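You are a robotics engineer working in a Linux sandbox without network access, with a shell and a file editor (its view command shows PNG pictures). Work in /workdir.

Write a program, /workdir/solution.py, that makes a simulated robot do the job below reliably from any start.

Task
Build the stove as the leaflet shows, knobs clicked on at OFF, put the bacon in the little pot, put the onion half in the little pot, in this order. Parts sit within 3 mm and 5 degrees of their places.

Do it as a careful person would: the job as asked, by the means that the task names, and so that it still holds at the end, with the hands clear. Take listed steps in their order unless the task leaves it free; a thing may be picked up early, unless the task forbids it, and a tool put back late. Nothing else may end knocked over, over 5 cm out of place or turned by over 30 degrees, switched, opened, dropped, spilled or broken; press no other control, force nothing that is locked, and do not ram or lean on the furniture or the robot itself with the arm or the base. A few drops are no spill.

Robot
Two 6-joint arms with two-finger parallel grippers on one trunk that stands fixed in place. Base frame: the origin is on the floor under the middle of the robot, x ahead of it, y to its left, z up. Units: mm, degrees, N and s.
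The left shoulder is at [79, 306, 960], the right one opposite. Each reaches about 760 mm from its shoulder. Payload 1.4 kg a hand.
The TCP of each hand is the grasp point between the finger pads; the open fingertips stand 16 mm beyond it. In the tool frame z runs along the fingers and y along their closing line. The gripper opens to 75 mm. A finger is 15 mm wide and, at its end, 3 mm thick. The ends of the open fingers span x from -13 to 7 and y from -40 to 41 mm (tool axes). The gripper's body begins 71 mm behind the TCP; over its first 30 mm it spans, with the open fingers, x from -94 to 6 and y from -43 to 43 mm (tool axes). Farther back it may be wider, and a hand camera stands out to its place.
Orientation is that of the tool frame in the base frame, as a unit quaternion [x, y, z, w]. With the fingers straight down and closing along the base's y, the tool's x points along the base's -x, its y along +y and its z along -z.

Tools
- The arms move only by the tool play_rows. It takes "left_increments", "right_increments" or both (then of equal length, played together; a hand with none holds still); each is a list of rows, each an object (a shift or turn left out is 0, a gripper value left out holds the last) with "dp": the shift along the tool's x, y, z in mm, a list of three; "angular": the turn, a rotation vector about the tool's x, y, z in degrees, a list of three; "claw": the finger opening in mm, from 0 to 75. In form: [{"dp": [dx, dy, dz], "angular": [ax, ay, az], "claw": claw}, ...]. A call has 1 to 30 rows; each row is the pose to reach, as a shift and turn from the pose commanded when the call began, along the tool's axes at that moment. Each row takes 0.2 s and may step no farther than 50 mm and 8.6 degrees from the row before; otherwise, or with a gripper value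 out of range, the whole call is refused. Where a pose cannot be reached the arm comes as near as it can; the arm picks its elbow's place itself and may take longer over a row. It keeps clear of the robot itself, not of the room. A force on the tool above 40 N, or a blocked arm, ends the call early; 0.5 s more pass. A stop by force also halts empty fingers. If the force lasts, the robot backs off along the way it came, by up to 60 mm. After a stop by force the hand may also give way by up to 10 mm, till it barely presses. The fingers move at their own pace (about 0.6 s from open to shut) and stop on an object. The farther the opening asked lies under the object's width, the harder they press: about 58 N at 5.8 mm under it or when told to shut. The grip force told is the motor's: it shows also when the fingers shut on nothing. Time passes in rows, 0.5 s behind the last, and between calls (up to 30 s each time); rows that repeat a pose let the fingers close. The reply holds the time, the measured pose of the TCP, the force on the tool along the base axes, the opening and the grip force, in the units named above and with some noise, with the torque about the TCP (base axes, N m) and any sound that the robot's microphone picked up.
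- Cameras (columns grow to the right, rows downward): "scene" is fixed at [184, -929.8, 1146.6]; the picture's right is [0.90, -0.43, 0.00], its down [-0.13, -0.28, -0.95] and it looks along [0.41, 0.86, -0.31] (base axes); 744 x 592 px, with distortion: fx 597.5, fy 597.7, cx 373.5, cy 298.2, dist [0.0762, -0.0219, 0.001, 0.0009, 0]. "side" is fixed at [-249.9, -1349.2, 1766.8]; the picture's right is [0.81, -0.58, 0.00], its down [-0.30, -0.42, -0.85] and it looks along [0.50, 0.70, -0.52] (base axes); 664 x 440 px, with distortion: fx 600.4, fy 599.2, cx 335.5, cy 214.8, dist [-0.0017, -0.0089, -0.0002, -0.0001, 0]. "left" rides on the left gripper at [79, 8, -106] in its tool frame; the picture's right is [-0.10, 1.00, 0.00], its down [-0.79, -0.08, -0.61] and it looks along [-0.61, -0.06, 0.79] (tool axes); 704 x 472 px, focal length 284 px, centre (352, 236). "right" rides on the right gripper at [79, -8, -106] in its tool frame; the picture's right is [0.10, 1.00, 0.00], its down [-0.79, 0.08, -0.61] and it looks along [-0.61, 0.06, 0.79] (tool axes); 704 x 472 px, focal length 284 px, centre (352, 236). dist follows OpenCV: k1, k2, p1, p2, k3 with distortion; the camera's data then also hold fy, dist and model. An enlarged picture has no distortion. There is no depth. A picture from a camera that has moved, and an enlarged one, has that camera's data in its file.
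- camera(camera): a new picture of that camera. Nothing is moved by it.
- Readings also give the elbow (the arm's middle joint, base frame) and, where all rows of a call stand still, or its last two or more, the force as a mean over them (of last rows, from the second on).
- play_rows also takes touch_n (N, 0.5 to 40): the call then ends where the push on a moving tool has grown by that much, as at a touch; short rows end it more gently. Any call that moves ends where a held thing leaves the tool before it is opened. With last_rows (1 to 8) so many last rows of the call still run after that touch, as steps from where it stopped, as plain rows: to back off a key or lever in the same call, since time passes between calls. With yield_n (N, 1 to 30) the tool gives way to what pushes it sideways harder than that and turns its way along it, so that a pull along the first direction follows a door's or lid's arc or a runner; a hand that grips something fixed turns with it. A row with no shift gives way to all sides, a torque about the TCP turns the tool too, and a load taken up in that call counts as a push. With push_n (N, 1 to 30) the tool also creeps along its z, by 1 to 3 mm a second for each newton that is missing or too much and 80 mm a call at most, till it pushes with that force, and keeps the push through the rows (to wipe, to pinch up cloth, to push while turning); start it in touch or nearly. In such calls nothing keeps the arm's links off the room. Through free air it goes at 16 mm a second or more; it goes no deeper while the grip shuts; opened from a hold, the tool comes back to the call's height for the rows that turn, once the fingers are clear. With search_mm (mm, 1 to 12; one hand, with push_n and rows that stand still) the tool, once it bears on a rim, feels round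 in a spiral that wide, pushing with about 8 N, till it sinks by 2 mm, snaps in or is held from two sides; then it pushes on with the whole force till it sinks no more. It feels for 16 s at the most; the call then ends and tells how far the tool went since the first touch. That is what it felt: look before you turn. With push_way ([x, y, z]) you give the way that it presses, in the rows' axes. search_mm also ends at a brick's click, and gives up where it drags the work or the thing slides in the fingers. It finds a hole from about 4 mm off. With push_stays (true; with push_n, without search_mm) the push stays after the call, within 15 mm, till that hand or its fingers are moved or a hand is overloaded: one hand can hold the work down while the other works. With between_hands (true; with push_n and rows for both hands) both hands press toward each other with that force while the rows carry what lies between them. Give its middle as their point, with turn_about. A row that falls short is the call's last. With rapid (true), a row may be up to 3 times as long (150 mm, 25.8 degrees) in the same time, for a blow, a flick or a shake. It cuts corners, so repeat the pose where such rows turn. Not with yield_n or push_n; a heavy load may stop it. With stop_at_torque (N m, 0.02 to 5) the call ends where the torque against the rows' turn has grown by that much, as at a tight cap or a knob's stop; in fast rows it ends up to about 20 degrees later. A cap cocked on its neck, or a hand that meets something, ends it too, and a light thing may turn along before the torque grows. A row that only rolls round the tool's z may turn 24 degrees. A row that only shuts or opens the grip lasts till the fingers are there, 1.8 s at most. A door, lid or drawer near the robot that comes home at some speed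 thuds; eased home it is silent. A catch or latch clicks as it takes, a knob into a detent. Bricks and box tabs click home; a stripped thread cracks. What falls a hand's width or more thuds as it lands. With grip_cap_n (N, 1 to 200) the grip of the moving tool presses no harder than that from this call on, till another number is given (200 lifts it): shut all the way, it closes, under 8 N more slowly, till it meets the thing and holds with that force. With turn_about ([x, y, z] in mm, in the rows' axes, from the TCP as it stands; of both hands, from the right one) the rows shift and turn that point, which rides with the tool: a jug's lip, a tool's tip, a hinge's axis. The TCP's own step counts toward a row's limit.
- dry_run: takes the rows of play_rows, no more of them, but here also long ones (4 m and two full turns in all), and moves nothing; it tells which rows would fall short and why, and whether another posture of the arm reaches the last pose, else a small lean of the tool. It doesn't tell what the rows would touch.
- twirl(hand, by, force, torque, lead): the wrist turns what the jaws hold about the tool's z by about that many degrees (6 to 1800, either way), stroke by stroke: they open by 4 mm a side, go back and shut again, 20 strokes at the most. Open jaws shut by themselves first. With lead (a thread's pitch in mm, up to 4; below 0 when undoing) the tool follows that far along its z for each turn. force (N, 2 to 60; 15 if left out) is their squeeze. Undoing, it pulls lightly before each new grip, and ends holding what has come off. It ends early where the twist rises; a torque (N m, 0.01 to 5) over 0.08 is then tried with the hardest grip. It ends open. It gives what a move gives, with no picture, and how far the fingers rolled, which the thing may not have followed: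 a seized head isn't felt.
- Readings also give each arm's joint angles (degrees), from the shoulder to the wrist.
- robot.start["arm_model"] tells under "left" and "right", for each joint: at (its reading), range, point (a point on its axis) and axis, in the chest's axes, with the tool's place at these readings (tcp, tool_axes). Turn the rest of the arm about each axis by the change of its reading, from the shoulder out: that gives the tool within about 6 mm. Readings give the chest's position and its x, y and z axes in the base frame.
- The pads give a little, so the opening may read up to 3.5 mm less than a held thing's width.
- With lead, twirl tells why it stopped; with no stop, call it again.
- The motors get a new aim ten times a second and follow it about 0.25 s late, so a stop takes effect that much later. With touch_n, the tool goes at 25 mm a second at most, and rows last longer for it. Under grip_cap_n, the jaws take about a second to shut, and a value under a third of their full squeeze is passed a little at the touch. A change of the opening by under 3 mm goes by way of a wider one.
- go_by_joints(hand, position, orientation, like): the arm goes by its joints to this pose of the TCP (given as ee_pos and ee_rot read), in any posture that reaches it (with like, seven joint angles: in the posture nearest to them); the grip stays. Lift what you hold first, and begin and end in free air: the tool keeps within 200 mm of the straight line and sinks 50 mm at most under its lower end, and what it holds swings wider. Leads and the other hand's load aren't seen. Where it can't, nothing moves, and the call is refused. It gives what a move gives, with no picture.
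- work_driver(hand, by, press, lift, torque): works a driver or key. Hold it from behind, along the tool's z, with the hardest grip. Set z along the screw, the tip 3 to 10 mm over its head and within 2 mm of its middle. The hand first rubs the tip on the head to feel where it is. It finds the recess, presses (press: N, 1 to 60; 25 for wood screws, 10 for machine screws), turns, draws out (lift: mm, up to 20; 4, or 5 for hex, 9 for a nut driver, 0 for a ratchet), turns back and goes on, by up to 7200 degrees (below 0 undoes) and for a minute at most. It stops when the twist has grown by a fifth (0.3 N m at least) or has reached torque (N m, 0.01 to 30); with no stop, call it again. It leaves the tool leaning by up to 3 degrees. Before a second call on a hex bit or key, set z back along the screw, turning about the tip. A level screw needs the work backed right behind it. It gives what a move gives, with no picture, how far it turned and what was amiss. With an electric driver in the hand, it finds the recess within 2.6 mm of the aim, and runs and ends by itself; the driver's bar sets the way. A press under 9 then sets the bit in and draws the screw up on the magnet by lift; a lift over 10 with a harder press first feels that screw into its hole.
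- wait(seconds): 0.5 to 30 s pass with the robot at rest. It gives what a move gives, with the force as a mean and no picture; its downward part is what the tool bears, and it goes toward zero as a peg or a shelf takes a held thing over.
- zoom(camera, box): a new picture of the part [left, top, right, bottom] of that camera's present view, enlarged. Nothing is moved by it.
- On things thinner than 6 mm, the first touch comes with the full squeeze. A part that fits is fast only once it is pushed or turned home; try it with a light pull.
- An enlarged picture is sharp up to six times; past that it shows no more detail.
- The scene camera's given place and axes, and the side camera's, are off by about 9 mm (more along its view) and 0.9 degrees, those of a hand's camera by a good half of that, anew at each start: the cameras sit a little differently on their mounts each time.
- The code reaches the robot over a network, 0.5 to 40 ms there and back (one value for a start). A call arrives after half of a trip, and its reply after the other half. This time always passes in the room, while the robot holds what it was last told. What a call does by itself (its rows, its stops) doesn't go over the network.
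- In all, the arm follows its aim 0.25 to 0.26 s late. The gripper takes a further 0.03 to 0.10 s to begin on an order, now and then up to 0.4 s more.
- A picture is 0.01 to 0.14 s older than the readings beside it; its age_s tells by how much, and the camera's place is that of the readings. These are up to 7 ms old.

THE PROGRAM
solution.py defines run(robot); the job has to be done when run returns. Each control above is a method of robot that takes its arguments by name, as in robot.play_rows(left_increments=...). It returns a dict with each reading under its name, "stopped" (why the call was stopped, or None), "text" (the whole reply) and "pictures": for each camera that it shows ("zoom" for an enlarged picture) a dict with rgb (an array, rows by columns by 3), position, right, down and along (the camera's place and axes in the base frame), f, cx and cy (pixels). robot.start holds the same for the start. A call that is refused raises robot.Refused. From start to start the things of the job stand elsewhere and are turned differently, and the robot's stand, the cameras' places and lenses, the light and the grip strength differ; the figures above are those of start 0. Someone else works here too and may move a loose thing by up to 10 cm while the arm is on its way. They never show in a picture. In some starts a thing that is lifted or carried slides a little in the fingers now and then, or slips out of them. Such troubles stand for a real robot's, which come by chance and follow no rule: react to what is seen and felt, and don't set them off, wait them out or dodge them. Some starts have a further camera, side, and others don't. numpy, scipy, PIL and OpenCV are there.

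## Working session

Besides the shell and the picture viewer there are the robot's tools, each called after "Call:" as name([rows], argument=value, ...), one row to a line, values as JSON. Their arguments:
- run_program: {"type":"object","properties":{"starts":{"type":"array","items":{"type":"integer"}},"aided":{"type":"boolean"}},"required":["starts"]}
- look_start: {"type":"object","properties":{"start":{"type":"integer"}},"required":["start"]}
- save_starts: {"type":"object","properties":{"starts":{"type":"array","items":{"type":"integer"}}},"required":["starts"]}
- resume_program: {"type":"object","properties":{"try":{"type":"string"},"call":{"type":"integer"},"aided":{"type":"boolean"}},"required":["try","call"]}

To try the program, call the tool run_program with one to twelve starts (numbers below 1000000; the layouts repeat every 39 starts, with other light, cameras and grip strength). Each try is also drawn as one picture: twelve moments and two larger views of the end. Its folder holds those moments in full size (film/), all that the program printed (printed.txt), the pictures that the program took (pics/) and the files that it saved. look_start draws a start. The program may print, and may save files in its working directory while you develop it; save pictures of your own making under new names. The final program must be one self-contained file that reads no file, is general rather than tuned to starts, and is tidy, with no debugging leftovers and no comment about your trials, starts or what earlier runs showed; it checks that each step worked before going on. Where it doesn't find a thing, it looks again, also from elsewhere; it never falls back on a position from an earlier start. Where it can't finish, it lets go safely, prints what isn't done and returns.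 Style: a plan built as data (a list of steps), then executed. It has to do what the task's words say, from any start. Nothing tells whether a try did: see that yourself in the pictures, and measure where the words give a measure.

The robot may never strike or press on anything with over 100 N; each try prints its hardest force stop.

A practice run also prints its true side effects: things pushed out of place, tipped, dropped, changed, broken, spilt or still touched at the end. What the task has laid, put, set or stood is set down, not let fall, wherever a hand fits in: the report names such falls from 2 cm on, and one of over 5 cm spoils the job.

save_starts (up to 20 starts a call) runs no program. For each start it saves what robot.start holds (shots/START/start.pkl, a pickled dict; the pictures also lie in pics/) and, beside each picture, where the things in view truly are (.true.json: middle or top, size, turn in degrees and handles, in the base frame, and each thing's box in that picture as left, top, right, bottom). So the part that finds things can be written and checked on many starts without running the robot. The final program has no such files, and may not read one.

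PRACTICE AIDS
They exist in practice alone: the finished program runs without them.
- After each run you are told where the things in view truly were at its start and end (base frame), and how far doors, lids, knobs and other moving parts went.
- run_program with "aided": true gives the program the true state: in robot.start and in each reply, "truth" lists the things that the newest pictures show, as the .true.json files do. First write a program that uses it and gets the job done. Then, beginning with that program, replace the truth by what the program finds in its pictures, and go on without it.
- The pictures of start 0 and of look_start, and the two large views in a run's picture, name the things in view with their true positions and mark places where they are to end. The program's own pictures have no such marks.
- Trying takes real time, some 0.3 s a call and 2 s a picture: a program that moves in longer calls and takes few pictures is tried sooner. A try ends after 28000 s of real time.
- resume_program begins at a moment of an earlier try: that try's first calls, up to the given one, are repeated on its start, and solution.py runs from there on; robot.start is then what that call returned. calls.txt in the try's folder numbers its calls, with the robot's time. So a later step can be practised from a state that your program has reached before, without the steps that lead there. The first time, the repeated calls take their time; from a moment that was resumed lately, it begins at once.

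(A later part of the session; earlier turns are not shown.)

Call:
run_program(starts=[429,458,434,435,447,432,431,444,456,433], aided=true)

```text
start 429: the program ran to its end; ended at 714 s after 342 calls; force stops 0; side effects: none; picture: runs/048_start429/film.png
truly, at the start (base frame, mm): table stove middle [632.0, 75.0, 775.0], turned -88.0 degrees; alloy ring base middle [485.0, 305.0, 758.0], turned -90.0 degrees; brass flame ring middle [456.0, 82.0, 746.0], turned -32.0 degrees; black flame cover middle [498.0, -145.0, 756.0], turned 89.0 degrees; pan support middle [478.0, 448.0, 774.0], turned -69.0 degrees; alloy ring base middle [466.0, 210.0, 749.0], turned 96.0 degrees; brass flame ring middle [465.0, -63.0, 746.0], turned 143.0 degrees; black flame cover middle [605.0, -153.0, 756.0], turned 65.0 degrees; pan support middle [670.0, 448.0, 774.0], turned -45.0 degrees; little pot middle [693.0, -379.0, 776.0], turned 139.0 degrees; stove knob middle [449.0, -246.0, 762.0], turned 13.0 degrees; stove knob middle [525.0, -262.0, 762.0], turned 9.0 degrees; bacon middle [417.0, -318.0, 758.0], turned 14.0 degrees; little pot top [693.0, -375.0, 752.0], turned -41.0 degrees; onion half middle [541.0, -363.0, 763.0], turned -166.0 degrees; little pot board middle [600.0, -240.0, 759.0], turned -90.0 degrees
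truly, at the end (base frame, mm): table stove middle [632.0, 75.0, 775.0], turned -88.0 degrees; alloy ring base middle [656.0, 158.0, 806.0], turned -98.0 degrees; brass flame ring middle [656.0, 158.0, 815.0], turned -9.0 degrees; black flame cover middle [655.0, 157.0, 823.0], turned 120.0 degrees; pan support middle [663.0, -4.0, 817.0], turned -87.0 degrees; alloy ring base middle [662.0, -6.0, 806.0], turned 57.0 degrees; brass flame ring middle [661.0, -6.0, 815.0], turned 134.0 degrees; black flame cover middle [661.0, -6.0, 823.0], turned 67.0 degrees; pan support middle [656.0, 159.0, 817.0], turned -88.0 degrees; little pot middle [663.0, -5.0, 870.0], turned -86.0 degrees; stove knob middle [558.0, 28.0, 809.0], turned -88.0 degrees; stove knob middle [554.0, 118.0, 809.0], turned -86.0 degrees; bacon middle [690.0, -10.0, 859.0], turned 113.0 degrees; little pot top [663.0, -5.0, 846.0], turned 94.0 degrees; onion half middle [649.0, -8.0, 860.0], turned -141.0 degrees

start 458: the program ran to its end; ended at 650 s after 322 calls; force stops 0; side effects: none; picture: runs/048_start458/film.png
truly, at the start (base frame, mm): table stove middle [635.0, 75.0, 775.0], turned -90.0 degrees; alloy ring base middle [450.0, 326.0, 758.0], turned -7.0 degrees; brass flame ring middle [579.0, 300.0, 755.0], turned 20.0 degrees; black flame cover middle [543.0, -150.0, 756.0], turned 177.0 degrees; pan support middle [494.0, 527.0, 772.0], turned 85.0 degrees; alloy ring base middle [477.0, 226.0, 749.0], turned -2.0 degrees; brass flame ring middle [469.0, 12.0, 746.0], turned 96.0 degrees; black flame cover middle [433.0, -160.0, 753.0], turned -103.0 degrees; pan support middle [670.0, 448.0, 774.0], turned -45.0 degrees; little pot middle [674.0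, -291.0, 777.0], turned -89.0 degrees; stove knob middle [402.0, -262.0, 753.0], turned 65.0 degrees; stove knob middle [532.0, -241.0, 762.0], turned -50.0 degrees; bacon middle [491.0, -392.0, 758.0], turned -13.0 degrees; little pot top [674.0, -291.0, 753.0], turned 91.0 degrees; onion half middle [562.0, -361.0, 763.0], turned -38.0 degrees; little pot board middle [605.0, -244.0, 759.0], turned -89.0 degrees
truly, at the end (base frame, mm): table stove middle [635.0, 75.0, 775.0], turned -90.0 degrees; alloy ring base middle [663.0, 157.0, 806.0], turned -48.0 degrees; brass flame ring middle [662.0, -7.0, 815.0], turned -1.0 degrees; black flame cover middle [661.0, 156.0, 823.0], turned -174.0 degrees; pan support middle [663.0, 157.0, 817.0], turned 0.0 degrees; alloy ring base middle [662.0, -7.0, 806.0], turned -34.0 degrees; brass flame ring middle [662.0, 156.0, 815.0], turned 115.0 degrees; black flame cover middle [662.0, -6.0, 823.0], turned -85.0 degrees; pan support middle [662.0, -6.0, 817.0], turned -90.0 degrees; little pot middle [663.0, -7.0, 870.0], turned -89.0 degrees; stove knob middle [559.0, 30.0, 809.0], turned -90.0 degrees; stove knob middle [559.0, 120.0, 809.0], turned -90.0 degrees; bacon middle [686.0, -17.0, 859.0], turned 34.0 degrees; little pot top [663.0, -7.0, 846.0], turned 91.0 degrees; onion half middle [633.0, -34.0, 862.0], turned -96.0 degrees; stove grate board middle [600.0, 390.0, 759.0], turned -90.0 degrees

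start 434: the program ran to its end; ended at 648 s after 317 calls; force stops 0; side effects: none; picture: runs/048_start434/film.png
truly, at the start (base frame, mm): table stove middle [535.0, 275.0, 775.0], turned -90.0 degrees; alloy ring base middle [361.0, 299.0, 749.0], turned -110.0 degrees; brass flame ring middle [341.0, 398.0, 746.0], turned 134.0 degrees; black flame cover middle [517.0, 29.0, 756.0], turned 27.0 degrees; pan support middle [378.0, 702.0, 772.0], turned 146.0 degrees; alloy ring base middle [564.0, 508.0, 758.0], turned -178.0 degrees; brass flame ring middle [382.0, -158.0, 755.0], turned -90.0 degrees; black flame cover middle [622.0, 1.0, 756.0], turned -101.0 degrees; pan support middle [570.0, 648.0, 774.0], turned -45.0 degrees; little pot middle [583.0, -139.0, 777.0], turned -145.0 degrees; stove knob middle [353.0, -33.0, 762.0], turned -138.0 degrees; stove knob middle [447.0, -40.0, 762.0], turned -91.0 degrees; bacon middle [314.0, -93.0, 755.0], turned -85.0 degrees; little pot top [583.0, -139.0, 753.0], turned 35.0 degrees; onion half middle [450.0, -127.0, 763.0], turned -91.0 degrees; stove grate board middle [500.0, 590.0, 759.0], turned -90.0 degrees
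truly, at the end (base frame, mm): table stove middle [535.0, 275.0, 775.0], turned -90.0 degrees; alloy ring base middle [563.0, 194.0, 806.0], turned -130.0 degrees; brass flame ring middle [563.0, 193.0, 815.0], turned 104.0 degrees; black flame cover middle [564.0, 355.0, 823.0], turned 68.0 degrees; pan support middle [563.0, 358.0, 817.0], turned -180.0 degrees; alloy ring base middle [563.0, 356.0, 806.0], turned 161.0 degrees; brass flame ring middle [564.0, 356.0, 815.0], turned -29.0 degrees; black flame cover middle [563.0, 193.0, 823.0], turned -101.0 degrees; pan support middle [562.0, 193.0, 817.0], turned -90.0 degrees; little pot middle [564.0, 193.0, 870.0], turned -90.0 degrees; stove knob middle [459.0, 320.0, 809.0], turned -92.0 degrees; stove knob middle [459.0, 230.0, 809.0], turned -89.0 degrees; bacon middle [591.0, 186.0, 861.0], turned -11.0 degrees; little pot top [564.0, 193.0, 846.0], turned 90.0 degrees; onion half middle [547.0, 231.0, 864.0], turned 50.0 degrees; stove grate board middle [500.0, 590.0, 759.0], turned -90.0 degrees

start 435: the program ran to its end; ended at 639 s after 319 calls; force stops 0; side effects: none; picture: runs/048_start435/film.png
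truly, at the start (base frame, mm): table stove middle [585.0, 125.0, 775.0], turned -90.0 degrees; alloy ring base middle [404.0, 451.0, 758.0], turned 175.0 degrees; brass flame ring middle [413.0, 199.0, 746.0], turned -123.0 degrees; black flame cover middle [416.0, -35.0, 749.0], turned -51.0 degrees; pan support middle [418.0, 571.0, 771.0], turned 88.0 degrees; alloy ring base middle [464.0, 363.0, 758.0], turned -62.0 degrees; brass flame ring middle [401.0, 89.0, 746.0], turned -81.0 degrees; black flame cover middle [556.0, -386.0, 747.0], turned 111.0 degrees; pan support middle [612.0, 589.0, 772.0], turned 38.0 degrees; little pot middle [627.0, -240.0, 777.0], turned -109.0 degrees; stove knob middle [365.0, -121.0, 753.0], turned 94.0 degrees; stove knob middle [510.0, -132.0, 762.0], turned -160.0 degrees; bacon middle [375.0, -297.0, 759.0], turned 34.0 degrees; little pot top [627.0, -240.0, 753.0], turned 71.0 degrees; onion half middle [408.0, -204.0, 763.0], turned -107.0 degrees; little pot board middle [550.0, -190.0, 759.0], turned -90.0 degrees
truly, at the end (base frame, mm): table stove middle [585.0, 125.0, 775.0], turned -90.0 degrees; alloy ring base middle [614.0, 43.0, 806.0], turned 134.0 degrees; brass flame ring middle [613.0, 207.0, 815.0], turned -114.0 degrees; black flame cover middle [613.0, 206.0, 823.0], turned 19.0 degrees; pan support middle [612.0, 207.0, 817.0], turned 0.0 degrees; alloy ring base middle [613.0, 207.0, 806.0], turned -83.0 degrees; brass flame ring middle [613.0, 43.0, 815.0], turned -72.0 degrees; black flame cover middle [612.0, 44.0, 823.0], turned 151.0 degrees; pan support middle [613.0, 44.0, 817.0], turned 0.0 degrees; little pot middle [614.0, 41.0, 870.0], turned -91.0 degrees; stove knob middle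 [509.0, 80.0, 809.0], turned -91.0 degrees; stove knob middle [509.0, 170.0, 809.0], turned -90.0 degrees; bacon middle [639.0, 34.0, 859.0], turned 71.0 degrees; little pot top [614.0, 41.0, 846.0], turned 89.0 degrees; onion half middle [595.0, 45.0, 860.0], turned -67.0 degrees; stove grate board middle [550.0, 440.0, 759.0], turned -90.0 degrees
the little pot does not sit right

start 447: the program ran to its end; ended at 637 s after 299 calls; force stops 0; side effects: none; picture: runs/048_start447/film.png
truly, at the start (base frame, mm): table stove middle [485.0, 225.0, 775.0], turned -90.0 degrees; alloy ring base middle [294.0, 446.0, 758.0], turned 39.0 degrees; brass flame ring middle [489.0, 429.0, 755.0], turned -180.0 degrees; black flame cover middle [313.0, 127.0, 747.0], turned 6.0 degrees; pan support middle [324.0, 623.0, 774.0], turned -60.0 degrees; alloy ring base middle [312.0, 239.0, 749.0], turned -156.0 degrees; brass flame ring middle [332.0, 2.0, 755.0], turned -90.0 degrees; black flame cover middle [548.0, 14.0, 756.0], turned -90.0 degrees; pan support middle [501.0, 629.0, 774.0], turned -4.0 degrees; little pot middle [540.0, -162.0, 777.0], turned 106.0 degrees; stove knob middle [267.0, -77.0, 753.0], turned 44.0 degrees; stove knob middle [408.0, -96.0, 762.0], turned 80.0 degrees; bacon middle [312.0, -193.0, 762.0], turned -178.0 degrees; little pot top [540.0, -162.0, 753.0], turned -74.0 degrees; onion half middle [305.0, -286.0, 754.0], turned 115.0 degrees; little pot board middle [450.0, -90.0, 759.0], turned -90.0 degrees
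truly, at the end (base frame, mm): table stove middle [485.0, 225.0, 775.0], turned -90.0 degrees; alloy ring base middle [513.0, 307.0, 806.0], turned 0.0 degrees; brass flame ring middle [512.0, 144.0, 815.0], turned 90.0 degrees; black flame cover middle [513.0, 306.0, 823.0], turned 36.0 degrees; pan support middle [513.0, 308.0, 817.0], turned -90.0 degrees; alloy ring base middle [512.0, 143.0, 806.0], turned -136.0 degrees; brass flame ring middle [513.0, 306.0, 815.0], turned -41.0 degrees; black flame cover middle [511.0, 144.0, 823.0], turned -130.0 degrees; pan support middle [512.0, 144.0, 817.0], turned -90.0 degrees; little pot middle [512.0, 143.0, 870.0], turned 91.0 degrees; stove knob middle [409.0, 180.0, 809.0], turned -90.0 degrees; stove knob middle [409.0, 270.0, 809.0], turned -89.0 degrees; bacon middle [534.0, 139.0, 859.0], turned -110.0 degrees; little pot top [512.0, 143.0, 846.0], turned -89.0 degrees; onion half middle [489.0, 135.0, 860.0], turned -154.0 degrees; stove grate board middle [450.0, 540.0, 759.0], turned -90.0 degrees
the little pot does not sit right

start 432: the program ran to its end; ended at 496 s after 249 calls; force stops 0; side effects: none; picture: runs/048_start432/film.png
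truly, at the start (base frame, mm): table stove middle [520.0, 276.0, 775.0], turned -89.0 degrees; alloy ring base middle [352.0, 440.0, 754.0], turned 79.0 degrees; brass flame ring middle [576.0, 514.0, 755.0], turned -89.0 degrees; black flame cover middle [436.0, 14.0, 756.0], turned 18.0 degrees; pan support middle [405.0, 653.0, 774.0], turned -44.0 degrees; alloy ring base middle [473.0, 512.0, 758.0], turned -89.0 degrees; brass flame ring middle [323.0, 92.0, 751.0], turned -51.0 degrees; black flame cover middle [609.0, 60.0, 756.0], turned -96.0 degrees; pan support middle [577.0, 630.0, 774.0], turned -91.0 degrees; little pot middle [568.0, -88.0, 777.0], turned -90.0 degrees; stove knob middle [329.0, -11.0, 759.0], turned -173.0 degrees; stove knob middle [460.0, -57.0, 762.0], turned -122.0 degrees; bacon middle [333.0, -75.0, 761.0], turned 158.0 degrees; little pot top [568.0, -88.0, 753.0], turned 90.0 degrees; onion half middle [427.0, -129.0, 763.0], turned -155.0 degrees; stove grate board middle [494.0, 597.0, 759.0], turned -89.0 degrees
truly, at the end (base frame, mm): table stove middle [520.0, 276.0, 775.0], turned -89.0 degrees; alloy ring base middle [546.0, 358.0, 806.0], turned 51.0 degrees; brass flame ring middle [550.0, 196.0, 815.0], turned -127.0 degrees; black flame cover middle [547.0, 358.0, 823.0], turned 60.0 degrees; pan support middle [546.0, 360.0, 817.0], turned -89.0 degrees; alloy ring base middle [550.0, 195.0, 806.0], turned -127.0 degrees; brass flame ring middle [547.0, 358.0, 815.0], turned 2.0 degrees; black flame cover middle [549.0, 196.0, 823.0], turned -105.0 degrees; pan support middle [550.0, 196.0, 817.0], turned -179.0 degrees; little pot middle [550.0, 193.0, 870.0], turned -89.0 degrees; stove knob middle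 [446.0, 229.0, 809.0], turned -89.0 degrees; stove knob middle [443.0, 319.0, 809.0], turned -90.0 degrees; bacon middle [576.0, 186.0, 859.0], turned -100.0 degrees; little pot top [550.0, 193.0, 846.0], turned 91.0 degrees; onion half middle [534.0, 198.0, 860.0], turned -118.0 degrees; stove grate board middle [494.0, 597.0, 759.0], turned -89.0 degrees

start 431: the program ran to its end; ended at 692 s after 344 calls; force stops 0; side effects: none; picture: runs/048_start431/film.png
truly, at the start (base frame, mm): table stove middle [418.0, 173.0, 775.0], turned 93.0 degrees; alloy ring base middle [285.0, 405.0, 758.0], turned -90.0 degrees; brass flame ring middle [513.0, 398.0, 755.0], turned -46.0 degrees; black flame cover middle [235.0, -198.0, 755.0], turned -121.0 degrees; pan support middle [282.0, 549.0, 774.0], turned -175.0 degrees; alloy ring base middle [377.0, 405.0, 758.0], turned -90.0 degrees; brass flame ring middle [237.0, 158.0, 746.0], turned -59.0 degrees; black flame cover middle [462.0, -48.0, 756.0], turned -90.0 degrees; pan support middle [470.0, 548.0, 774.0], turned -45.0 degrees; little pot middle [468.0, -188.0, 777.0], turned -90.0 degrees; stove knob middle [232.0, -117.0, 760.0], turned 58.0 degrees; stove knob middle [343.0, -128.0, 762.0], turned -90.0 degrees; bacon middle [258.0, -317.0, 753.0], turned -105.0 degrees; little pot top [468.0, -188.0, 753.0], turned 90.0 degrees; onion half middle [350.0, -266.0, 763.0], turned -143.0 degrees; little pot board middle [400.0, -140.0, 759.0], turned -90.0 degrees
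truly, at the end (base frame, mm): table stove middle [418.0, 173.0, 775.0], turned 93.0 degrees; alloy ring base middle [385.0, 253.0, 806.0], turned -155.0 degrees; brass flame ring middle [394.0, 90.0, 815.0], turned -81.0 degrees; black flame cover middle [384.0, 252.0, 823.0], turned -88.0 degrees; pan support middle [394.0, 91.0, 817.0], turned 93.0 degrees; alloy ring base middle [394.0, 90.0, 806.0], turned -135.0 degrees; brass flame ring middle [385.0, 253.0, 815.0], turned -54.0 degrees; black flame cover middle [393.0, 90.0, 823.0], turned -33.0 degrees; pan support middle [386.0, 253.0, 817.0], turned -87.0 degrees; little pot middle [386.0, 253.0, 870.0], turned -87.0 degrees; stove knob middle [492.0, 222.0, 809.0], turned 92.0 degrees; stove knob middle [496.0, 132.0, 809.0], turned 93.0 degrees; bacon middle [415.0, 245.0, 859.0], turned -12.0 degrees; little pot top [386.0, 253.0, 846.0], turned 93.0 degrees; onion half middle [369.0, 259.0, 860.0], turned -111.0 degrees; stove grate board middle [400.0, 490.0, 759.0], turned -90.0 degrees
the knob is not where it was
the left arm did not get there: stopped in row 11 (left hand): the held thing left the tool; the commanded pose is now the measured one
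the little pot does not sit right

start 444: the program ran to its end; ended at 571 s after 298 calls; force stops 0; side effects: none; picture: runs/048_start444/film.png
truly, at the start (base frame, mm): table stove middle [485.0, 225.0, 775.0], turned -90.0 degrees; alloy ring base middle [353.0, 511.0, 758.0], turned -96.0 degrees; brass flame ring middle [572.0, 437.0, 755.0], turned 118.0 degrees; black flame cover middle [302.0, 146.0, 747.0], turned 104.0 degrees; pan support middle [354.0, 630.0, 774.0], turned -178.0 degrees; alloy ring base middle [427.0, 455.0, 758.0], turned -90.0 degrees; brass flame ring middle [314.0, 303.0, 746.0], turned 30.0 degrees; black flame cover middle [551.0, 2.0, 756.0], turned -62.0 degrees; pan support middle [520.0, 696.0, 771.0], turned -14.0 degrees; little pot middle [518.0, -138.0, 777.0], turned -90.0 degrees; stove knob middle [273.0, 45.0, 753.0], turned 9.0 degrees; stove knob middle [413.0, -12.0, 762.0], turned 18.0 degrees; bacon middle [299.0, -148.0, 762.0], turned 92.0 degrees; little pot top [518.0, -138.0, 753.0], turned 90.0 degrees; onion half middle [401.0, -100.0, 763.0], turned -74.0 degrees; little pot board middle [450.0, -90.0, 759.0], turned -90.0 degrees
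truly, at the end (base frame, mm): table stove middle [485.0, 225.0, 775.0], turned -90.0 degrees; alloy ring base middle [513.0, 144.0, 806.0], turned -176.0 degrees; brass flame ring middle [514.0, 144.0, 815.0], turned 98.0 degrees; black flame cover middle [513.0, 307.0, 823.0], turned 155.0 degrees; pan support middle [512.0, 308.0, 817.0], turned -180.0 degrees; alloy ring base middle [512.0, 307.0, 806.0], turned -120.0 degrees; brass flame ring middle [513.0, 307.0, 815.0], turned -10.0 degrees; black flame cover middle [514.0, 143.0, 823.0], turned -42.0 degrees; pan support middle [513.0, 144.0, 817.0], turned -90.0 degrees; little pot middle [514.0, 143.0, 870.0], turned -90.0 degrees; stove knob middle [409.0, 180.0, 809.0], turned -91.0 degrees; stove knob middle [409.0, 270.0, 809.0], turned -92.0 degrees; bacon middle [542.0, 136.0, 859.0], turned 160.0 degrees; little pot top [514.0, 143.0, 846.0], turned 90.0 degrees; onion half middle [498.0, 148.0, 860.0], turned -44.0 degrees; stove grate board middle [450.0, 540.0, 759.0], turned -90.0 degrees
the little pot does not sit right

start 456: the program ran to its end; ended at 546 s after 275 calls; force stops 0; side effects: onion half was let fall 4 cm into its place; picture: runs/048_start456/film.png
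truly, at the start (base frame, mm): table stove middle [554.0, 76.0, 775.0], turned -89.0 degrees; alloy ring base middle [494.0, 317.0, 758.0], turned -136.0 degrees; brass flame ring middle [370.0, 238.0, 746.0], turned 137.0 degrees; black flame cover middle [470.0, -148.0, 756.0], turned -90.0 degrees; pan support middle [363.0, 475.0, 774.0], turned -135.0 degrees; alloy ring base middle [360.0, 45.0, 749.0], turned -30.0 degrees; brass flame ring middle [341.0, 156.0, 746.0], turned 88.0 degrees; black flame cover middle [360.0, -50.0, 747.0], turned -123.0 degrees; pan support middle [565.0, 462.0, 774.0], turned -43.0 degrees; little pot middle [568.0, -288.0, 777.0], turned -90.0 degrees; stove knob middle [330.0, -248.0, 759.0], turned 4.0 degrees; stove knob middle [421.0, -218.0, 762.0], turned 130.0 degrees; bacon middle [341.0, -432.0, 753.0], turned 68.0 degrees; little pot top [568.0, -288.0, 753.0], turned 90.0 degrees; onion half middle [422.0, -337.0, 763.0], turned -121.0 degrees; little pot board middle [500.0, -240.0, 759.0], turned -90.0 degrees
truly, at the end (base frame, mm): table stove middle [554.0, 76.0, 775.0], turned -89.0 degrees; alloy ring base middle [583.0, -5.0, 806.0], turned -166.0 degrees; brass flame ring middle [579.0, 158.0, 815.0], turned -173.0 degrees; black flame cover middle [579.0, 158.0, 823.0], turned -31.0 degrees; pan support middle [584.0, -4.0, 817.0], turned -179.0 degrees; alloy ring base middle [580.0, 159.0, 806.0], turned -1.0 degrees; brass flame ring middle [582.0, -5.0, 815.0], turned 57.0 degrees; black flame cover middle [583.0, -4.0, 823.0], turned -134.0 degrees; pan support middle [581.0, 159.0, 817.0], turned -89.0 degrees; little pot middle [583.0, -4.0, 870.0], turned -89.0 degrees; stove knob middle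 [479.0, 30.0, 809.0], turned -89.0 degrees; stove knob middle [477.0, 120.0, 809.0], turned -88.0 degrees; bacon middle [600.0, 0.0, 859.0], turned 112.0 degrees; little pot top [583.0, -4.0, 846.0], turned 91.0 degrees; onion half middle [557.0, -14.0, 860.0], turned -99.0 degrees; stove grate board middle [497.0, 401.0, 759.0], turned -88.0 degrees

start 433: the program ran to its end; ended at 628 s after 301 calls; force stops 0; side effects: none; picture: runs/048_start433/film.png
truly, at the start (base frame, mm): table stove middle [585.0, 225.0, 775.0], turned -90.0 degrees; alloy ring base middle [393.0, 469.0, 758.0], turned -15.0 degrees; brass flame ring middle [422.0, 308.0, 746.0], turned -59.0 degrees; black flame cover middle [388.0, 185.0, 747.0], turned -82.0 degrees; pan support middle [401.0, 626.0, 774.0], turned -135.0 degrees; alloy ring base middle [563.0, 457.0, 758.0], turned 13.0 degrees; brass flame ring middle [404.0, 46.0, 753.0], turned -20.0 degrees; black flame cover middle [480.0, -83.0, 756.0], turned 69.0 degrees; pan support middle [612.0, 620.0, 774.0], turned -45.0 degrees; little pot middle [622.0, -199.0, 777.0], turned 11.0 degrees; stove knob middle [365.0, -28.0, 753.0], turned 102.0 degrees; stove knob middle [545.0, 26.0, 762.0], turned -149.0 degrees; bacon middle [404.0, -131.0, 762.0], turned -46.0 degrees; little pot top [622.0, -199.0, 753.0], turned -169.0 degrees; onion half middle [498.0, -165.0, 763.0], turned -90.0 degrees; little pot board middle [550.0, -90.0, 759.0], turned -90.0 degrees
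truly, at the end (base frame, mm): table stove middle [585.0, 225.0, 775.0], turned -90.0 degrees; alloy ring base middle [613.0, 143.0, 806.0], turned -65.0 degrees; brass flame ring middle [613.0, 307.0, 815.0], turned -60.0 degrees; black flame cover middle [613.0, 306.0, 823.0], turned -72.0 degrees; pan support middle [612.0, 307.0, 817.0], turned -90.0 degrees; alloy ring base middle [613.0, 307.0, 806.0], turned 3.0 degrees; brass flame ring middle [612.0, 143.0, 815.0], turned 7.0 degrees; black flame cover middle [612.0, 142.0, 823.0], turned 89.0 degrees; pan support middle [613.0, 144.0, 817.0], turned -90.0 degrees; little pot middle [613.0, 141.0, 870.0], turned 90.0 degrees; stove knob middle [509.0, 270.0, 809.0], turned -89.0 degrees; stove knob middle [509.0, 180.0, 809.0], turned -89.0 degrees; bacon middle [639.0, 135.0, 859.0], turned -21.0 degrees; little pot top [613.0, 141.0, 846.0], turned -90.0 degrees; onion half middle [602.0, 156.0, 860.0], turned -55.0 degrees; stove grate board middle [543.0, 561.0, 759.0], turned -90.0 degrees
truly, parts that move: green mailer front wall turns from 90 (shut) to 0 (open) degrees: 0 at the start, 0 to 0 on the way, 0 at the end
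```

```bash
cd /workdir; export OMP_NUM_THREADS=1 OPENBLAS_NUM_THREADS=1; head -20 tools/endchk.py; python dev/t_potdeep2.py '048_*' v 2>&1 | tail -28; grep -n -B8 -A14 "left the tool" runs/048_start431/dbg.txt | cut -c1-200; grep -l "left the tool" runs/*/printed.txt
```

```text
"""end state by the last truths that the aided looks logged"""
exec(open('/workdir/dev/load.py').read())
for d in sorted(sum((glob.glob(f'/workdir/runs/{p}') for p in sys.argv[1:]),[])):
    run=d.split('/')[-1]; L=getlog(run); out=[]
    T=L['looks'][-1]['truth'] or []
    st=[t for t in T if t['name']=='table stove']; p=[t for t in T if t['name']=='little pot']
    if st and p:
        S=pose(rot_z(st[0]['yaw']),(*st[0]['centre'][:2],792)); off=carry(inverse(S),p[0]['centre'])[:2]-BURNERS[1]
        print(run,'pot',off,'%.1f'%length(off),'yaw',wrap(p[0]['yaw']-st[0]['yaw'],180))
tip 39 16 d0 d1 change width rx ry rz lean score
[[10.31 10.95 -0.89  4.7   1.36 -2.39 -2.44  1.95  0.56]
 [11.95 12.98 -0.54  4.8   1.91 -1.51 -1.35  2.05  0.59]
 [22.39 22.37  0.35  5.15  2.63 -0.05  0.38  2.96  0.62]
 [24.66 24.07  0.7   5.55  3.43  0.37  1.21  3.53  0.68]
 [25.16 25.54  1.95  5.7   4.5   0.65  1.36  3.55  0.69]]
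   tilt 0 20 3 ahead/aside/yaw mean [0.07 0.   0.33] sd [0.58 0.63 0.47] rms 0.86 max 1.00
   tilt 20 39 3 ahead/aside/yaw mean [ 1.14 -1.58  0.33] sd [0.38 0.14 0.47] rms 1.99 max 2.33
   tilt 39 46 5 ahead/aside/yaw mean [ 1.84 -0.23 -0.6 ] sd [0.55 1.33 0.49] rms 2.35 max 3.16
   tilt 46 60 3 ahead/aside/yaw mean [ 0.53  0.03 -1.  ] sd [0.37 0.49 0.82] rms 0.81 max 1.00
048_start429 57 39 r t53 -1 w 4.8 [ 1.36 -2.39 -2.44] [ 0.82 -0.55] -2.0
048_start431 59 39 l t36 -1 w 5.0 [ 1.9   0.33 -0.03] [ 1.52 -1.76] 1.0
048_start431 63 39 l t0 1 w 5.7 [2.33 0.65 1.28] [ 0.45 -0.21] 0.0
048_start432 50 39 l t43 1 w 5.3 [2.65 0.41 1.13] [ 1.38 -0.82] 0.0
048_start433 50 39 l t32 1 w 4.8 [2.14 0.06 1.05] [ 1.27 -1.55] 0.0
048_start434 51 39 l t46 -1 w 5.1 [ 1.91  0.25 -1.68] [0.76 0.65] -0.0
048_start435 50 39 r t43 -1 w 4.7 [ 3.12 -0.03  0.82] [2.58 1.83] -0.0
048_start435 57 39 l t41 1 w 5.2 [ 4.5  -0.41  0.52] [ 2.07 -0.86] -1.0
048_start444 47 39 l t40 1 w 5.6 [ 2.61 -0.29 -0.97] [2.13 0.69] -1.0
048_start444 52 39 l t0 1 w 5.5 [2.88 0.25 1.09] [0.51 0.86] 0.0
048_start447 48 39 r t43 -1 w 4.9 [ 2.59 -0.2   0.62] [ 1.04 -1.98] -1.0
048_start447 53 39 l t16 1 w 5.4 [ 2.21 -0.07  0.23] [-0.76 -0.65] 1.0
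048_start456 48 39 r t36 -1 w 5.3 [ 2.78 -0.39 -0.11] [ 0.62 -1.43] -0.0
048_start458 55 39 r t49 -1 w 5.2 [ 3.03 -1.04 -1.01] [ 0. -0.] -1.0
168-   check #40 brass ring 0.72 271 [-0.32  0.32 -0.36 -0.23  1.31 -0.  ] lean 1.33 z 813.27
169-      TRUE brass ring [-0.38  0.77] z 815.00 yaw 0.00 tilt 0
170-STEP put a black cover on the left ring 443.88
171- leg black cover left 6.79 tilt 16.00 final True [ 41.91  58.42  63.64  42.73  84.51 -17.56] [ 33.18  21.74 110.43  31.76  88.89  -1.81]
172-   inspect #41 black cover 0.87 114 [ 1.26  2.08 -0.64 -0.45  0.24  0.  ] lean 0.43 z 753.03
173- leg black cover left 5.69 tilt 16.00 final True [ 41.61  58.14  64.35  42.12  84.36 -17.83] [ 33.18  21.74 110.43  31.76  88.89  -1.81]
174-   take miss [ 0.64  0.41 -0.18  0.07 -0.06  0.11]
175-   gripped 54.60 56 60.30 [ 0.94  0.29 -0.32  0.02 -0.11  0.12]
176:   REPLY stopped in row 11 (left hand): the held thing left the tool; the commanded pose is now the measured one (stopped in row 11 (left hand): the held thing left the tool; the commanded pose is
177:TROUBLE the left arm did not get there: stopped in row 11 (left hand): the held thing left the tool; the commanded pose is now the measured one
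178-STEP put a black cover on the left ring 456.72
179-candidate black cover [450.   -35.32 756.09] 0.94 0.72 [452.78 -35.78 756.5 ] 0.94 0.00
180-candidate black cover [515.   159.68 745.04] 0.71 0.22 [534.51 160.05 745.09] 0.01 0.00
181-candidate black cover [390.    94.68 825.64] 0.57 0.51 [373.41 101.39 825.38] 0.12 0.00
182-candidate black cover [360.   104.68 825.64] 0.57 0.52 [373.36 101.38 825.43] 0.13 0.00
183- leg black cover left 4.65 tilt 16.00 final True [41.48 59.57 61.2  44.01 89.82  1.29] [ 34.06  23.78 107.54  37.99 101.49  47.8 ]
184-   inspect #44 black cover 0.83 114 [-1.29 -0.83 -2.9  -0.86 -0.46  0.01] lean 0.31 z 753.60
185- leg black cover left 6.12 tilt 16.00 final True [41.63 58.39 63.8  41.65 89.84  1.46] [ 34.05  23.58 107.32  38.4  101.49  47.8 ]
186-   take miss [-1.81 -0.51 -1.09  0.03  0.32 -0.34]
187-   take miss [-1.33  0.77 -0.35  0.39  0.09 -0.22]
188-   gripped 54.30 56 60.00 [-1.3   1.16 -0.47  0.49  0.05 -0.19]
189-   kept/slid 0.74 79.97 0.76 79.91 1.03
190-   in hand #45 black cover 0.74 79 [ 1.   -0.02  0.08 -0.5   0.08  0.4 ] lean 0.92 z 846.41
191-   stove 0.54 1267.72 [-2.83  1.65 -0.36 -0.06  0.36 -0.04]
runs/015_start12/printed.txt
runs/015_start9/printed.txt
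runs/017_start12/printed.txt
runs/017_start4/printed.txt
runs/024_start1/printed.txt
runs/024_start3/printed.txt
runs/024_start4/printed.txt
runs/025_start6/printed.txt
runs/027_start3/printed.txt
runs/027_start4/printed.txt
runs/027_start8/printed.txt
runs/027_start9/printed.txt
runs/028_start12/printed.txt
runs/028_start2/printed.txt
runs/029_start2/printed.txt
runs/030_start39/printed.txt
runs/030_start48/printed.txt
runs/032_start78/printed.txt
runs/034_start79/printed.txt
runs/034_start81/printed.txt
runs/034_start86/printed.txt
runs/034_start91/printed.txt
runs/036_start29/printed.txt
runs/036_start36/printed.txt
runs/037_start68/printed.txt
runs/038_start167/printed.txt
runs/038_start196/printed.txt
runs/039_start162/printed.txt
runs/039_start196/printed.txt
runs/039_start197/printed.txt
runs/040_start241/printed.txt
runs/040_start250/printed.txt
runs/042_start273/printed.txt
runs/042_start275/printed.txt
runs/046_start325/printed.txt
runs/047_start341/printed.txt
runs/047_start357/printed.txt
runs/048_start431/printed.txt
```

```bash
cd /workdir; for f in $(grep -l "left the tool" runs/03[4-9]*/printed.txt runs/04*/printed.txt); do d=$(dirname $f); s=${d##*start}; echo "$d L$((s%39)) $(grep 'left the tool' $f | sed 's/.*stopped in \(row [0-9]*\).*/\1/' | tr '\n' ' ') $(grep -B8 'REPLY.*left the tool' $d/dbg.txt 2>/dev/null | grep ' leg ' | tail -1 | cut -c1-50)"; done; ls -d runs/03[4-9]* runs/04* | wc -l; sed -n 1,12p runs/048_start431/calls.txt | cut -c1-200; cat src/50_arm.py
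```

```text
runs/034_start79 L1 row 12   leg alloy base left 8.74 tilt 28.00 final True [ 
runs/034_start81 L3 row 12   leg pan support left 2.72 tilt 28.00 final True [
runs/034_start86 L8 row 11   leg alloy base left 4.36 tilt 8.00 final True [-1
runs/034_start91 L13 row 10   leg alloy base left 4.02 tilt 16.00 final True [ 
runs/036_start29 L29 row 9  
runs/036_start36 L36 row 9  
runs/037_start68 L29 row 10 row 10 row 11   leg pan support right 4.27 tilt 41.00 final True 
runs/038_start167 L11 row 9   leg alloy base left 4.83 tilt 10.00 final True [-
runs/038_start196 L1 row 9   leg alloy base left 3.65 tilt 22.00 final True [ 
runs/039_start162 L6 row 12   leg black cover right 5.02 tilt 47.00 final True 
runs/039_start196 L1 row 9 row 9 row 9 row 13   leg pan support left 5.45 tilt 41.00 final True [
runs/039_start197 L2 row 9 row 10   leg brass ring left 2.51 tilt 8.00 final True [  
runs/040_start241 L7 row 11   leg pan support left 1.77 tilt 22.00 final True [
runs/040_start250 L16 row 9 row 12   leg pan support left 1.10 tilt 8.00 final True [-
runs/042_start273 L0 row 14  
runs/042_start275 L2 row 27  
runs/046_start325 L13 row 9 row 8   leg little pot left 1.82 tilt 0.00 final True [-1
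runs/047_start341 L29 row 12   leg brass ring left 11.90 tilt 53.00 final True [
runs/047_start357 L6 row 12   leg pan support left 4.79 tilt 37.00 final True [
runs/048_start431 L2 row 11   leg black cover left 5.69 tilt 16.00 final True [
120
1 1.1 s go_by_joints
2 2.4 s go_by_joints
3 4.3 s play_rows
4 4.3 s camera
5 6.5 s play_rows
6 6.5 s camera
7 9.3 s play_rows
8 9.3 s camera
9 11.6 s play_rows
10 11.7 s camera
11 17.0 s play_rows
12 17.0 s camera
# ---------------------------------------------------------------- where the arms truly are

class Calibration:
    """A Kalman filter for the stove's place and for all that the motors' readings leave out.

    Each arm has 24 numbers: joint offsets, its footing, its tool's fitting, and offsets that hold for the
    present posture alone. Every sight of the stove corrects them, and the stove's top defines the level.
    """

    LASTING = [1, 1, 1, 3.5, 2.8, 2.8] + [6, 5, 2, 0.3, 1.0, 0.3] + [0.5, 0.5, 0.5, 0.2, 0.2, 0.15]
    PASSING = np.array([0.07, 0.06, 0.06, 0.1, 0.1, 0.09])
    STOVE_DOUBT = np.array([100.0, 100.0, 10.0, 20.0])

    def __init__(self):
        self.state = np.zeros(52)
        self.covariance = np.diag(np.r_[self.STOVE_DOUBT, np.tile(np.r_[self.LASTING, self.PASSING], 2)] ** 2)

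    @staticmethod
    def share(side):
        return slice(4, 28) if side > 0 else slice(28, 52)

    def errors(self, side):
        return self.state[self.share(side)].reshape(4, 6)

    @property
    def stove(self):
        return pose(rot_z(self.state[3]), self.state[:3])

    def put_stove(self, frame):
        """Forget where the stove stood and start from this pose."""
        self.state[:4] = *frame[:3, 3], yaw_of(frame)
        self.covariance[:4] = self.covariance[:, :4] = 0
        self.covariance[:4, :4] = np.diag(self.STOVE_DOUBT ** 2)

    def moved(self, side, travel):
        kept = 0.95 * math.exp(-travel / 25)
        passing = slice(self.share(side).stop - 6, self.share(side).stop)
        self.state[passing] *= kept
        self.covariance[passing] *= kept
        self.covariance[:, passing] *= kept
        self.covariance[passing, passing] += (1 - kept ** 2) * np.diag(self.PASSING ** 2)

    def sensitivity(self, view):
        """How the stove's pose as the view places it, less its estimate, changes with each number."""
        arm, point = view.arm, self.state[:3]
        joints = view.angles + arm.offsets
        tool, by_joints = arm.pose_of(joints), jacobian(arm.side, joints, point)
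        result = np.zeros((6, 52))
        result[[0, 1, 2, 5], [0, 1, 2, 3]] = -1
        by_footing, by_fitting = lever(np.eye(3), point - shoulder(arm.side)), lever(tool[:3, :3], point - tool[:3, 3])
        result[:, self.share(arm.side)] = np.hstack([by_joints, by_footing, by_fitting, by_joints])
        return result

    def doubt(self, view):
        """Covariance of where the stove will show in the view."""
        rates = self.sensitivity(view)
        return rates @ self.covariance @ rates.T

    def absorb(self, view, fit):
        seen, before = inverse(view.frame) @ fit.frame, self.state.copy()
        for _ in range(3):
            miss, rates = difference(view.arm.place(view).frame @ seen, self.stove), self.sensitivity(view)
            gain = self.covariance @ rates.T @ np.linalg.inv(rates @ self.covariance @ rates.T + 4 * fit.covariance)
            self.state = before - gain @ (miss - rates @ (self.state - before))
        self.covariance -= gain @ rates @ self.covariance
        self.covariance = (self.covariance + self.covariance.T) / 2
        view.arm.place(view)


# ---------------------------------------------------------------- moving an arm

class Trouble(Exception):
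    """A step did not go as planned; the arm has to draw back and look again."""


class Arm:
    """One arm, steered joint by joint so that each joint's friction, play and sag can be made up for."""

    FRICTION, FRICTION_PER_TORQUE = np.array([0.3, 0.24, 0.33, 0.62, 0.67, 0.72]), np.array([0, 0.11, 0.09, 0.3, 0, 0])
    BIAS = np.array([0.0, -0.14, -0.14, -0.04, 0.0, 0.0])
    PLAY = np.array([0.17, 0.05, 0.01, 0.02, 0.08, 0.06])
    SAG = np.array([0.0, 0.06, 0.0, 0.72, 0.68, 0.0])
    GIVE = np.array([0.72, 0.72, 0.72, 5.7, 5.7, 5.7])
    LEAST_STEP = np.array([0.12, 0.35, 0.5, 0.4, 0.3, 0.4])

    def __init__(self, robot, hand, calibration):
        self.robot, self.hand, self.side, self.calibration = robot, hand, SIDES[hand], calibration
        self.held, self.grip, self.heard, self.shunned = None, HOME, "", []
        self.slack, self.trim = np.zeros(6), np.zeros(6)
        self.order = self.motors = backward(self.side, self.reading(robot.start))
        self.width = robot.start[hand + "_width"]
        picture = robot.start["pictures"][hand]
        self.nominal_mount = inverse(self.reading(robot.start)) @ camera_frame(picture)
        self.mount = camera_mount(picture, self.nominal_mount, self.width)

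    def reading(self, reply):
        return pose(Rotation.from_quat(reply[self.hand + "_ee_rot"]).as_matrix(), reply[self.hand + "_ee_pos"])

    def turned_to(self, motors):
        self.slack = np.clip(self.slack - (motors - self.motors), -self.PLAY, self.PLAY)
        self.motors = motors

    @property
    def offsets(self):
        errors = self.calibration.errors(self.side)
        return errors[0] + errors[3]

    def burden(self, joints, push=0.0):
        """Torques from the held part's weight, and from pushing it down with so many newtons."""
        weight = self.held.kind.weight if self.held else 0.0
        return (weight - push) * load_torques(self.side, joints, self.grip[:3, 3])

    @property
    def angles(self):
        return self.motors + self.slack + self.SAG * (weight_torques(self.side, self.motors) + self.burden(self.motors))

    @property
    def joints(self):
        return self.angles + self.offsets

    @property
    def tool(self):
        return self.pose_of(self.joints)

    def ends(self):
        errors, foot = self.calibration.errors(self.side), pose(None, shoulder(self.side))
        return nudged(foot, errors[1]) @ inverse(foot), nudged(HOME, errors[2])

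    def pose_of(self, joints):
        footing, fitting = self.ends()
        return footing @ forward(self.side, joints) @ fitting

    def joints_for(self, tools):
        footing, fitting = self.ends()
        return backward(self.side, inverse(footing) @ tools @ inverse(fitting))

    def spare(self, joints):
        return np.minimum(spare_travel(joints - self.offsets), wrist_room(joints))

    def nearly(self, tool, pivot=None, least_bend=25):
        """Joints for a pose, with the tool leant outward, about itself or a pivot, by as much as it takes to reach."""
        about = shift(*tool[:3, 3] if pivot is None else pivot)
        axis = np.cross(unit((about[:3, 3] - shoulder(self.side)) * [1, 1, 0]), UP)
        angles = np.linspace(0, 35 if pivot is None else 50, 350)
        leans = np.tile(HOME, (len(angles), 1, 1))
        leans[:, :3, :3] = Rotation.from_rotvec(np.outer(angles, axis), True).as_matrix()
        joints = self.joints_for(about @ leans @ inverse(about) @ tool)
        motors = joints - self.offsets
        overbent = np.maximum(motors[:, 3] - HIGHEST[3], -wrist_room(joints))
        lacking = np.maximum(STRETCHED + least_bend - motors[:, 2], 0) + np.maximum(overbent, 0)
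        return np.clip(motors[np.argmin(lacking)], LOWEST, HIGHEST) + self.offsets

    def stance(self, azimuth, distance, height, tilt, twist, pivot=None):
        """Joints for an easy pose given from the shoulder, with angles counted away from the other arm.

        To see a pivot that lies far away, the hand leans about it and backs off till the view is steep enough.
        """
        place = shoulder(self.side) * [1, 1, 0] + rot_z(self.side * azimuth) @ [distance, 0, height]
        tool = pose(pointing(self.side * (azimuth + twist), tilt), place)
        if pivot is None:
            return self.nearly(tool, None, 36)

        def sight(joints):
            return carry(self.pose_of(joints), self.mount[:3, 3]) - pivot

        return min((self.nearly(shift(z=back) @ tool, pivot, 36) for back in range(0, 201, 25)),
                   key=lambda joints: length(sight(joints)) / 900 - unit(sight(joints))[2])

    def straight(self, tool, first, last, way=UP):
        """Joint waypoints on a line from a pose, from one distance along it to another."""
        distances = np.linspace(first, last, 2 + int(abs(last - first) / 15))
        return [self.nearly(shift(*way * distance) @ tool) for distance in distances]

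    def aimed(self, point, target):
        """Joints that bring a point of the tool to a target by the shoulder and the wrist alone."""
        joints, used = self.joints, [1, 3, 4]
        for _ in range(3):
            now = carry(self.pose_of(joints), point)
            joints[used] += np.linalg.solve(jacobian(self.side, joints, now)[:3, used], target - now)
        return joints

    def blend(self, motors, tool):
        """Take in a reading of the joints and one of the tool's pose."""
        rates = jacobian(self.side, motors, tool[:3, 3])
        miss = difference(tool, forward(self.side, motors))
        self.turned_to(motors + np.linalg.solve(rates.T @ rates + np.eye(6), rates.T @ miss))

    def call(self, control, **arguments):
        """Use a control that moves the arm, and take in the readings that it gives."""
        try:
            reply = control(**arguments)
        except self.robot.Refused as refusal:
            raise Trouble(f"the {self.hand} arm cannot move: {refusal}") from refusal
        before = self.motors
        self.blend(np.delete(reply[self.hand + "_joint angles"], 2), self.reading(reply))
        self.calibration.moved(self.side, np.abs(self.motors - before).sum())
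        self.width = reply[self.hand + "_width"]
        self.heard += str(reply.get("heard", ""))
        self.reply = reply  #DBG
        return reply

    def anchor(self, motors):
        """Give the arm an order in absolute terms, from which all later rows count."""
        motors = np.clip(motors, LOWEST, HIGHEST)
        tool = forward(self.side, motors)
        reply = self.call(self.robot.go_by_joints, hand=self.hand, like=np.insert(motors, 2, 0.0).tolist(),
                          position=tool[:3, 3].tolist(),
                          orientation=Rotation.from_matrix(tool[:3, :3]).as_quat().tolist())
        self.order = self.motors if reply["stopped"] else motors

    def rows_between(self, start, end):
        """The joint orders after start up to end, in steps that a row can take."""
        step = difference(forward(self.side, end), forward(self.side, start))
        if length(step[:3]) < 49.5 and length(step[3:]) < 8.5:
            return [end]
        middle = (start + end) / 2
        return self.rows_between(start, middle) + self.rows_between(middle, end)

    def send(self, orders, claw, **options):
        """Send joint orders as the rows of one call; give why it was stopped, if it was."""
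        moves = [inverse(forward(self.side, self.order)) @ forward(self.side, order) for order in orders]
        rows = [{"dp": move[:3, 3].tolist(), "angular": turn_of(move[:3, :3]).tolist()} for move in moves]
        if claw is not None:
            rows[0]["claw"] = float(claw)
        reply = self.call(self.robot.play_rows, **{self.hand + "_increments": rows}, **options)
        debug_play(self, reply)  #DBG
        if fell_short := re.search(r"as far as the arm can: row (\d+)", reply["text"]):
            self.order = [self.order, *orders][int(fell_short[1]) - 1]
            self.anchor(self.order)
            return "out of reach"
        self.order = self.motors if reply["stopped"] else orders[-1]
        return reply["stopped"]

    def play(self, orders, claw=None, endings=None, **options):
        """Play joint orders, one for each row. endings are the rows to add where a call ends on that order.

        An arm that merely rests behind its last order may be called blocked. That drops the order, and with it
        the pull that bears the load, so it is given again at once.
        """
        rows = []
        for order, following, ending in itertools.zip_longest(orders, orders[1:], endings or ()):
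            rows += self.rows_between(rows[-1] if rows else self.order, order)
            if following is not None and len(rows) + len(self.rows_between(order, following)) <= 27:
                continue
            rows += ending or []
            stopped = self.send(rows, claw, **options)
            resting = re.search(rf"row {len(rows)} .*blocked", stopped or "")
            if resting and self.lead_share(rows[-1], self.motors) < 1.25:
                stopped = self.send(rows[-1:], None, rapid=True)
                stopped = None if "blocked" in (stopped or "") else stopped
            if stopped:
                raise Trouble(f"the {self.hand} arm did not get there: {stopped}")
            rows = []

    def lead_share(self, order, motors):
        """How far an order lies ahead of the motors, as a share of the most that the controller takes."""
        ahead = difference(forward(self.side, order), forward(self.side, motors))
        return max(length(ahead[:3]) / 92, length(ahead[3:]) / 13.8)

    def follow(self, path, rest=1, push=0.0, **options):
        """Follow joint angles row by row, each joint ordered ahead by what its load and its friction will take.

        Where that is far ahead, a call ends on an order that only bears the load.
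        """
        now, ways, orders, endings = self.joints, np.zeros(6), [], []
        for joints in path + path[-1:] * rest:
            moving = (np.sign(joints - now) * ways > 0) | (np.abs(joints - now) > 0.4 * self.LEAST_STEP)
            ways, now = np.where(moving, np.sign(joints - now), ways), np.where(moving, joints, now)
            torques = weight_torques(self.side, now) + self.burden(now)
            motors = now - self.offsets - self.SAG * torques + np.where(ways, ways * self.PLAY, -self.slack)
            lead = self.BIAS + self.trim - self.GIVE * self.burden(now, push)
            bearing = motors + lead / max(1.0, self.lead_share(motors + lead, motors))
            orders.append(bearing + ways * (self.FRICTION + self.FRICTION_PER_TORQUE * np.abs(torques)))
            endings.append([orders[-1], orders[-1], bearing] * int(self.lead_share(orders[-1], motors) > 0.6))
        self.play(orders, endings=endings, **options)
        self.slack = np.where(ways, -ways * self.PLAY, self.slack)
        self.calibration.moved(self.side, np.abs(np.diff(path, axis=0)).sum())
        debug_follow(self, motors, ways, path, push)  #DBG

    def correct(self, joints):
        """Make a small move in free air; what the joints stay behind is added to the next orders."""
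        asked = np.abs(joints - self.joints) > 0.4 * self.LEAST_STEP
        self.follow([joints])
        behind = np.clip((joints - self.joints) * asked, -2, 2)
        self.trim = np.clip(self.trim + 0.8 * (behind - np.clip(behind, -0.12, 0.12)), -4, 4)

    def timed(self, waypoints, pace):
        """Rows along joint waypoints at pace mm a row, starting and ending gently.

        The nearer the elbow is to its stretch, the slower it has to turn, or it swings past its reading.
        """
        dense = np.vstack([np.linspace(a, b, 2 + int(np.abs(b - a).max() / 3), endpoint=False)
                           for a, b in zip(waypoints, waypoints[1:])] + [waypoints[-1]])
        tools = [forward(self.side, joints) for joints in dense]
        steps = np.array([difference(a, b) for a, b in zip(tools[1:], tools)])
        steps = np.maximum(np.linalg.norm(steps[:, :3], axis=1), 5.8 * np.linalg.norm(steps[:, 3:], axis=1))
        for_elbow = np.abs(np.diff(300 / np.maximum(dense[:, 2] - STRETCHED, 8)))
        rows = np.r_[0, np.cumsum(np.maximum(steps / pace, for_elbow) + 1e-6)]
        speeds = np.arange(math.ceil(rows[-1] + 1.5)) + 0.5
        speeds = np.minimum(np.minimum(speeds, speeds[::-1]) / 1.8, 1)
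        marks = np.cumsum(speeds) / speeds.sum() * rows[-1]
        marks = np.r_[marks, np.full(3 * (dense[-1, 2] < 40), rows[-1])]
        return list(np.stack([np.interp(marks, rows, column) for column in dense.T], 1))

    def glide(self, *legs, **options):
        """Move along legs, each given as (joint waypoints, pace)."""
        path = [self.joints]
        for waypoints, pace in legs:
            path += self.timed([path[-1], *waypoints], pace)
        self.follow(path[1:], **options)

    def place(self, view):
        view.frame = self.pose_of(view.angles + self.offsets) @ self.mount
        return view

    def look(self, at=None, size=None):
        """A picture from the hand: all of its view, or size mm round a point."""
        if size is None:
            reply = self.robot.camera(camera=self.hand)
        else:
            lens = self.robot.start["pictures"][self.hand]
            whole = np.array(lens["rgb"].shape[1::-1])
            local = carry(inverse(self.tool @ self.mount), at)
            half = whole / 2 * np.clip(lens["f"] * size / max(local[2], 1.0) / whole[1], 1 / 6, 1)
            middle = np.clip(local[:2] / max(local[2], 1.0) * lens["f"] + whole / 2, half, whole - half)
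            box = np.r_[middle - half, middle + half].round().astype(int).tolist()
            reply = self.robot.zoom(camera=self.hand, box=box)
        picture = reply["pictures"][self.hand if size is None else "zoom"]
        self.blend(self.motors, camera_frame(picture) @ inverse(self.nominal_mount))
        view = View(picture)
        view.arm, view.angles = self, self.angles
        view.blind = gripper_mask(self.place(view), self.tool, self.width)
        debug_look(self, view, picture, reply)  #DBG
        return view
```

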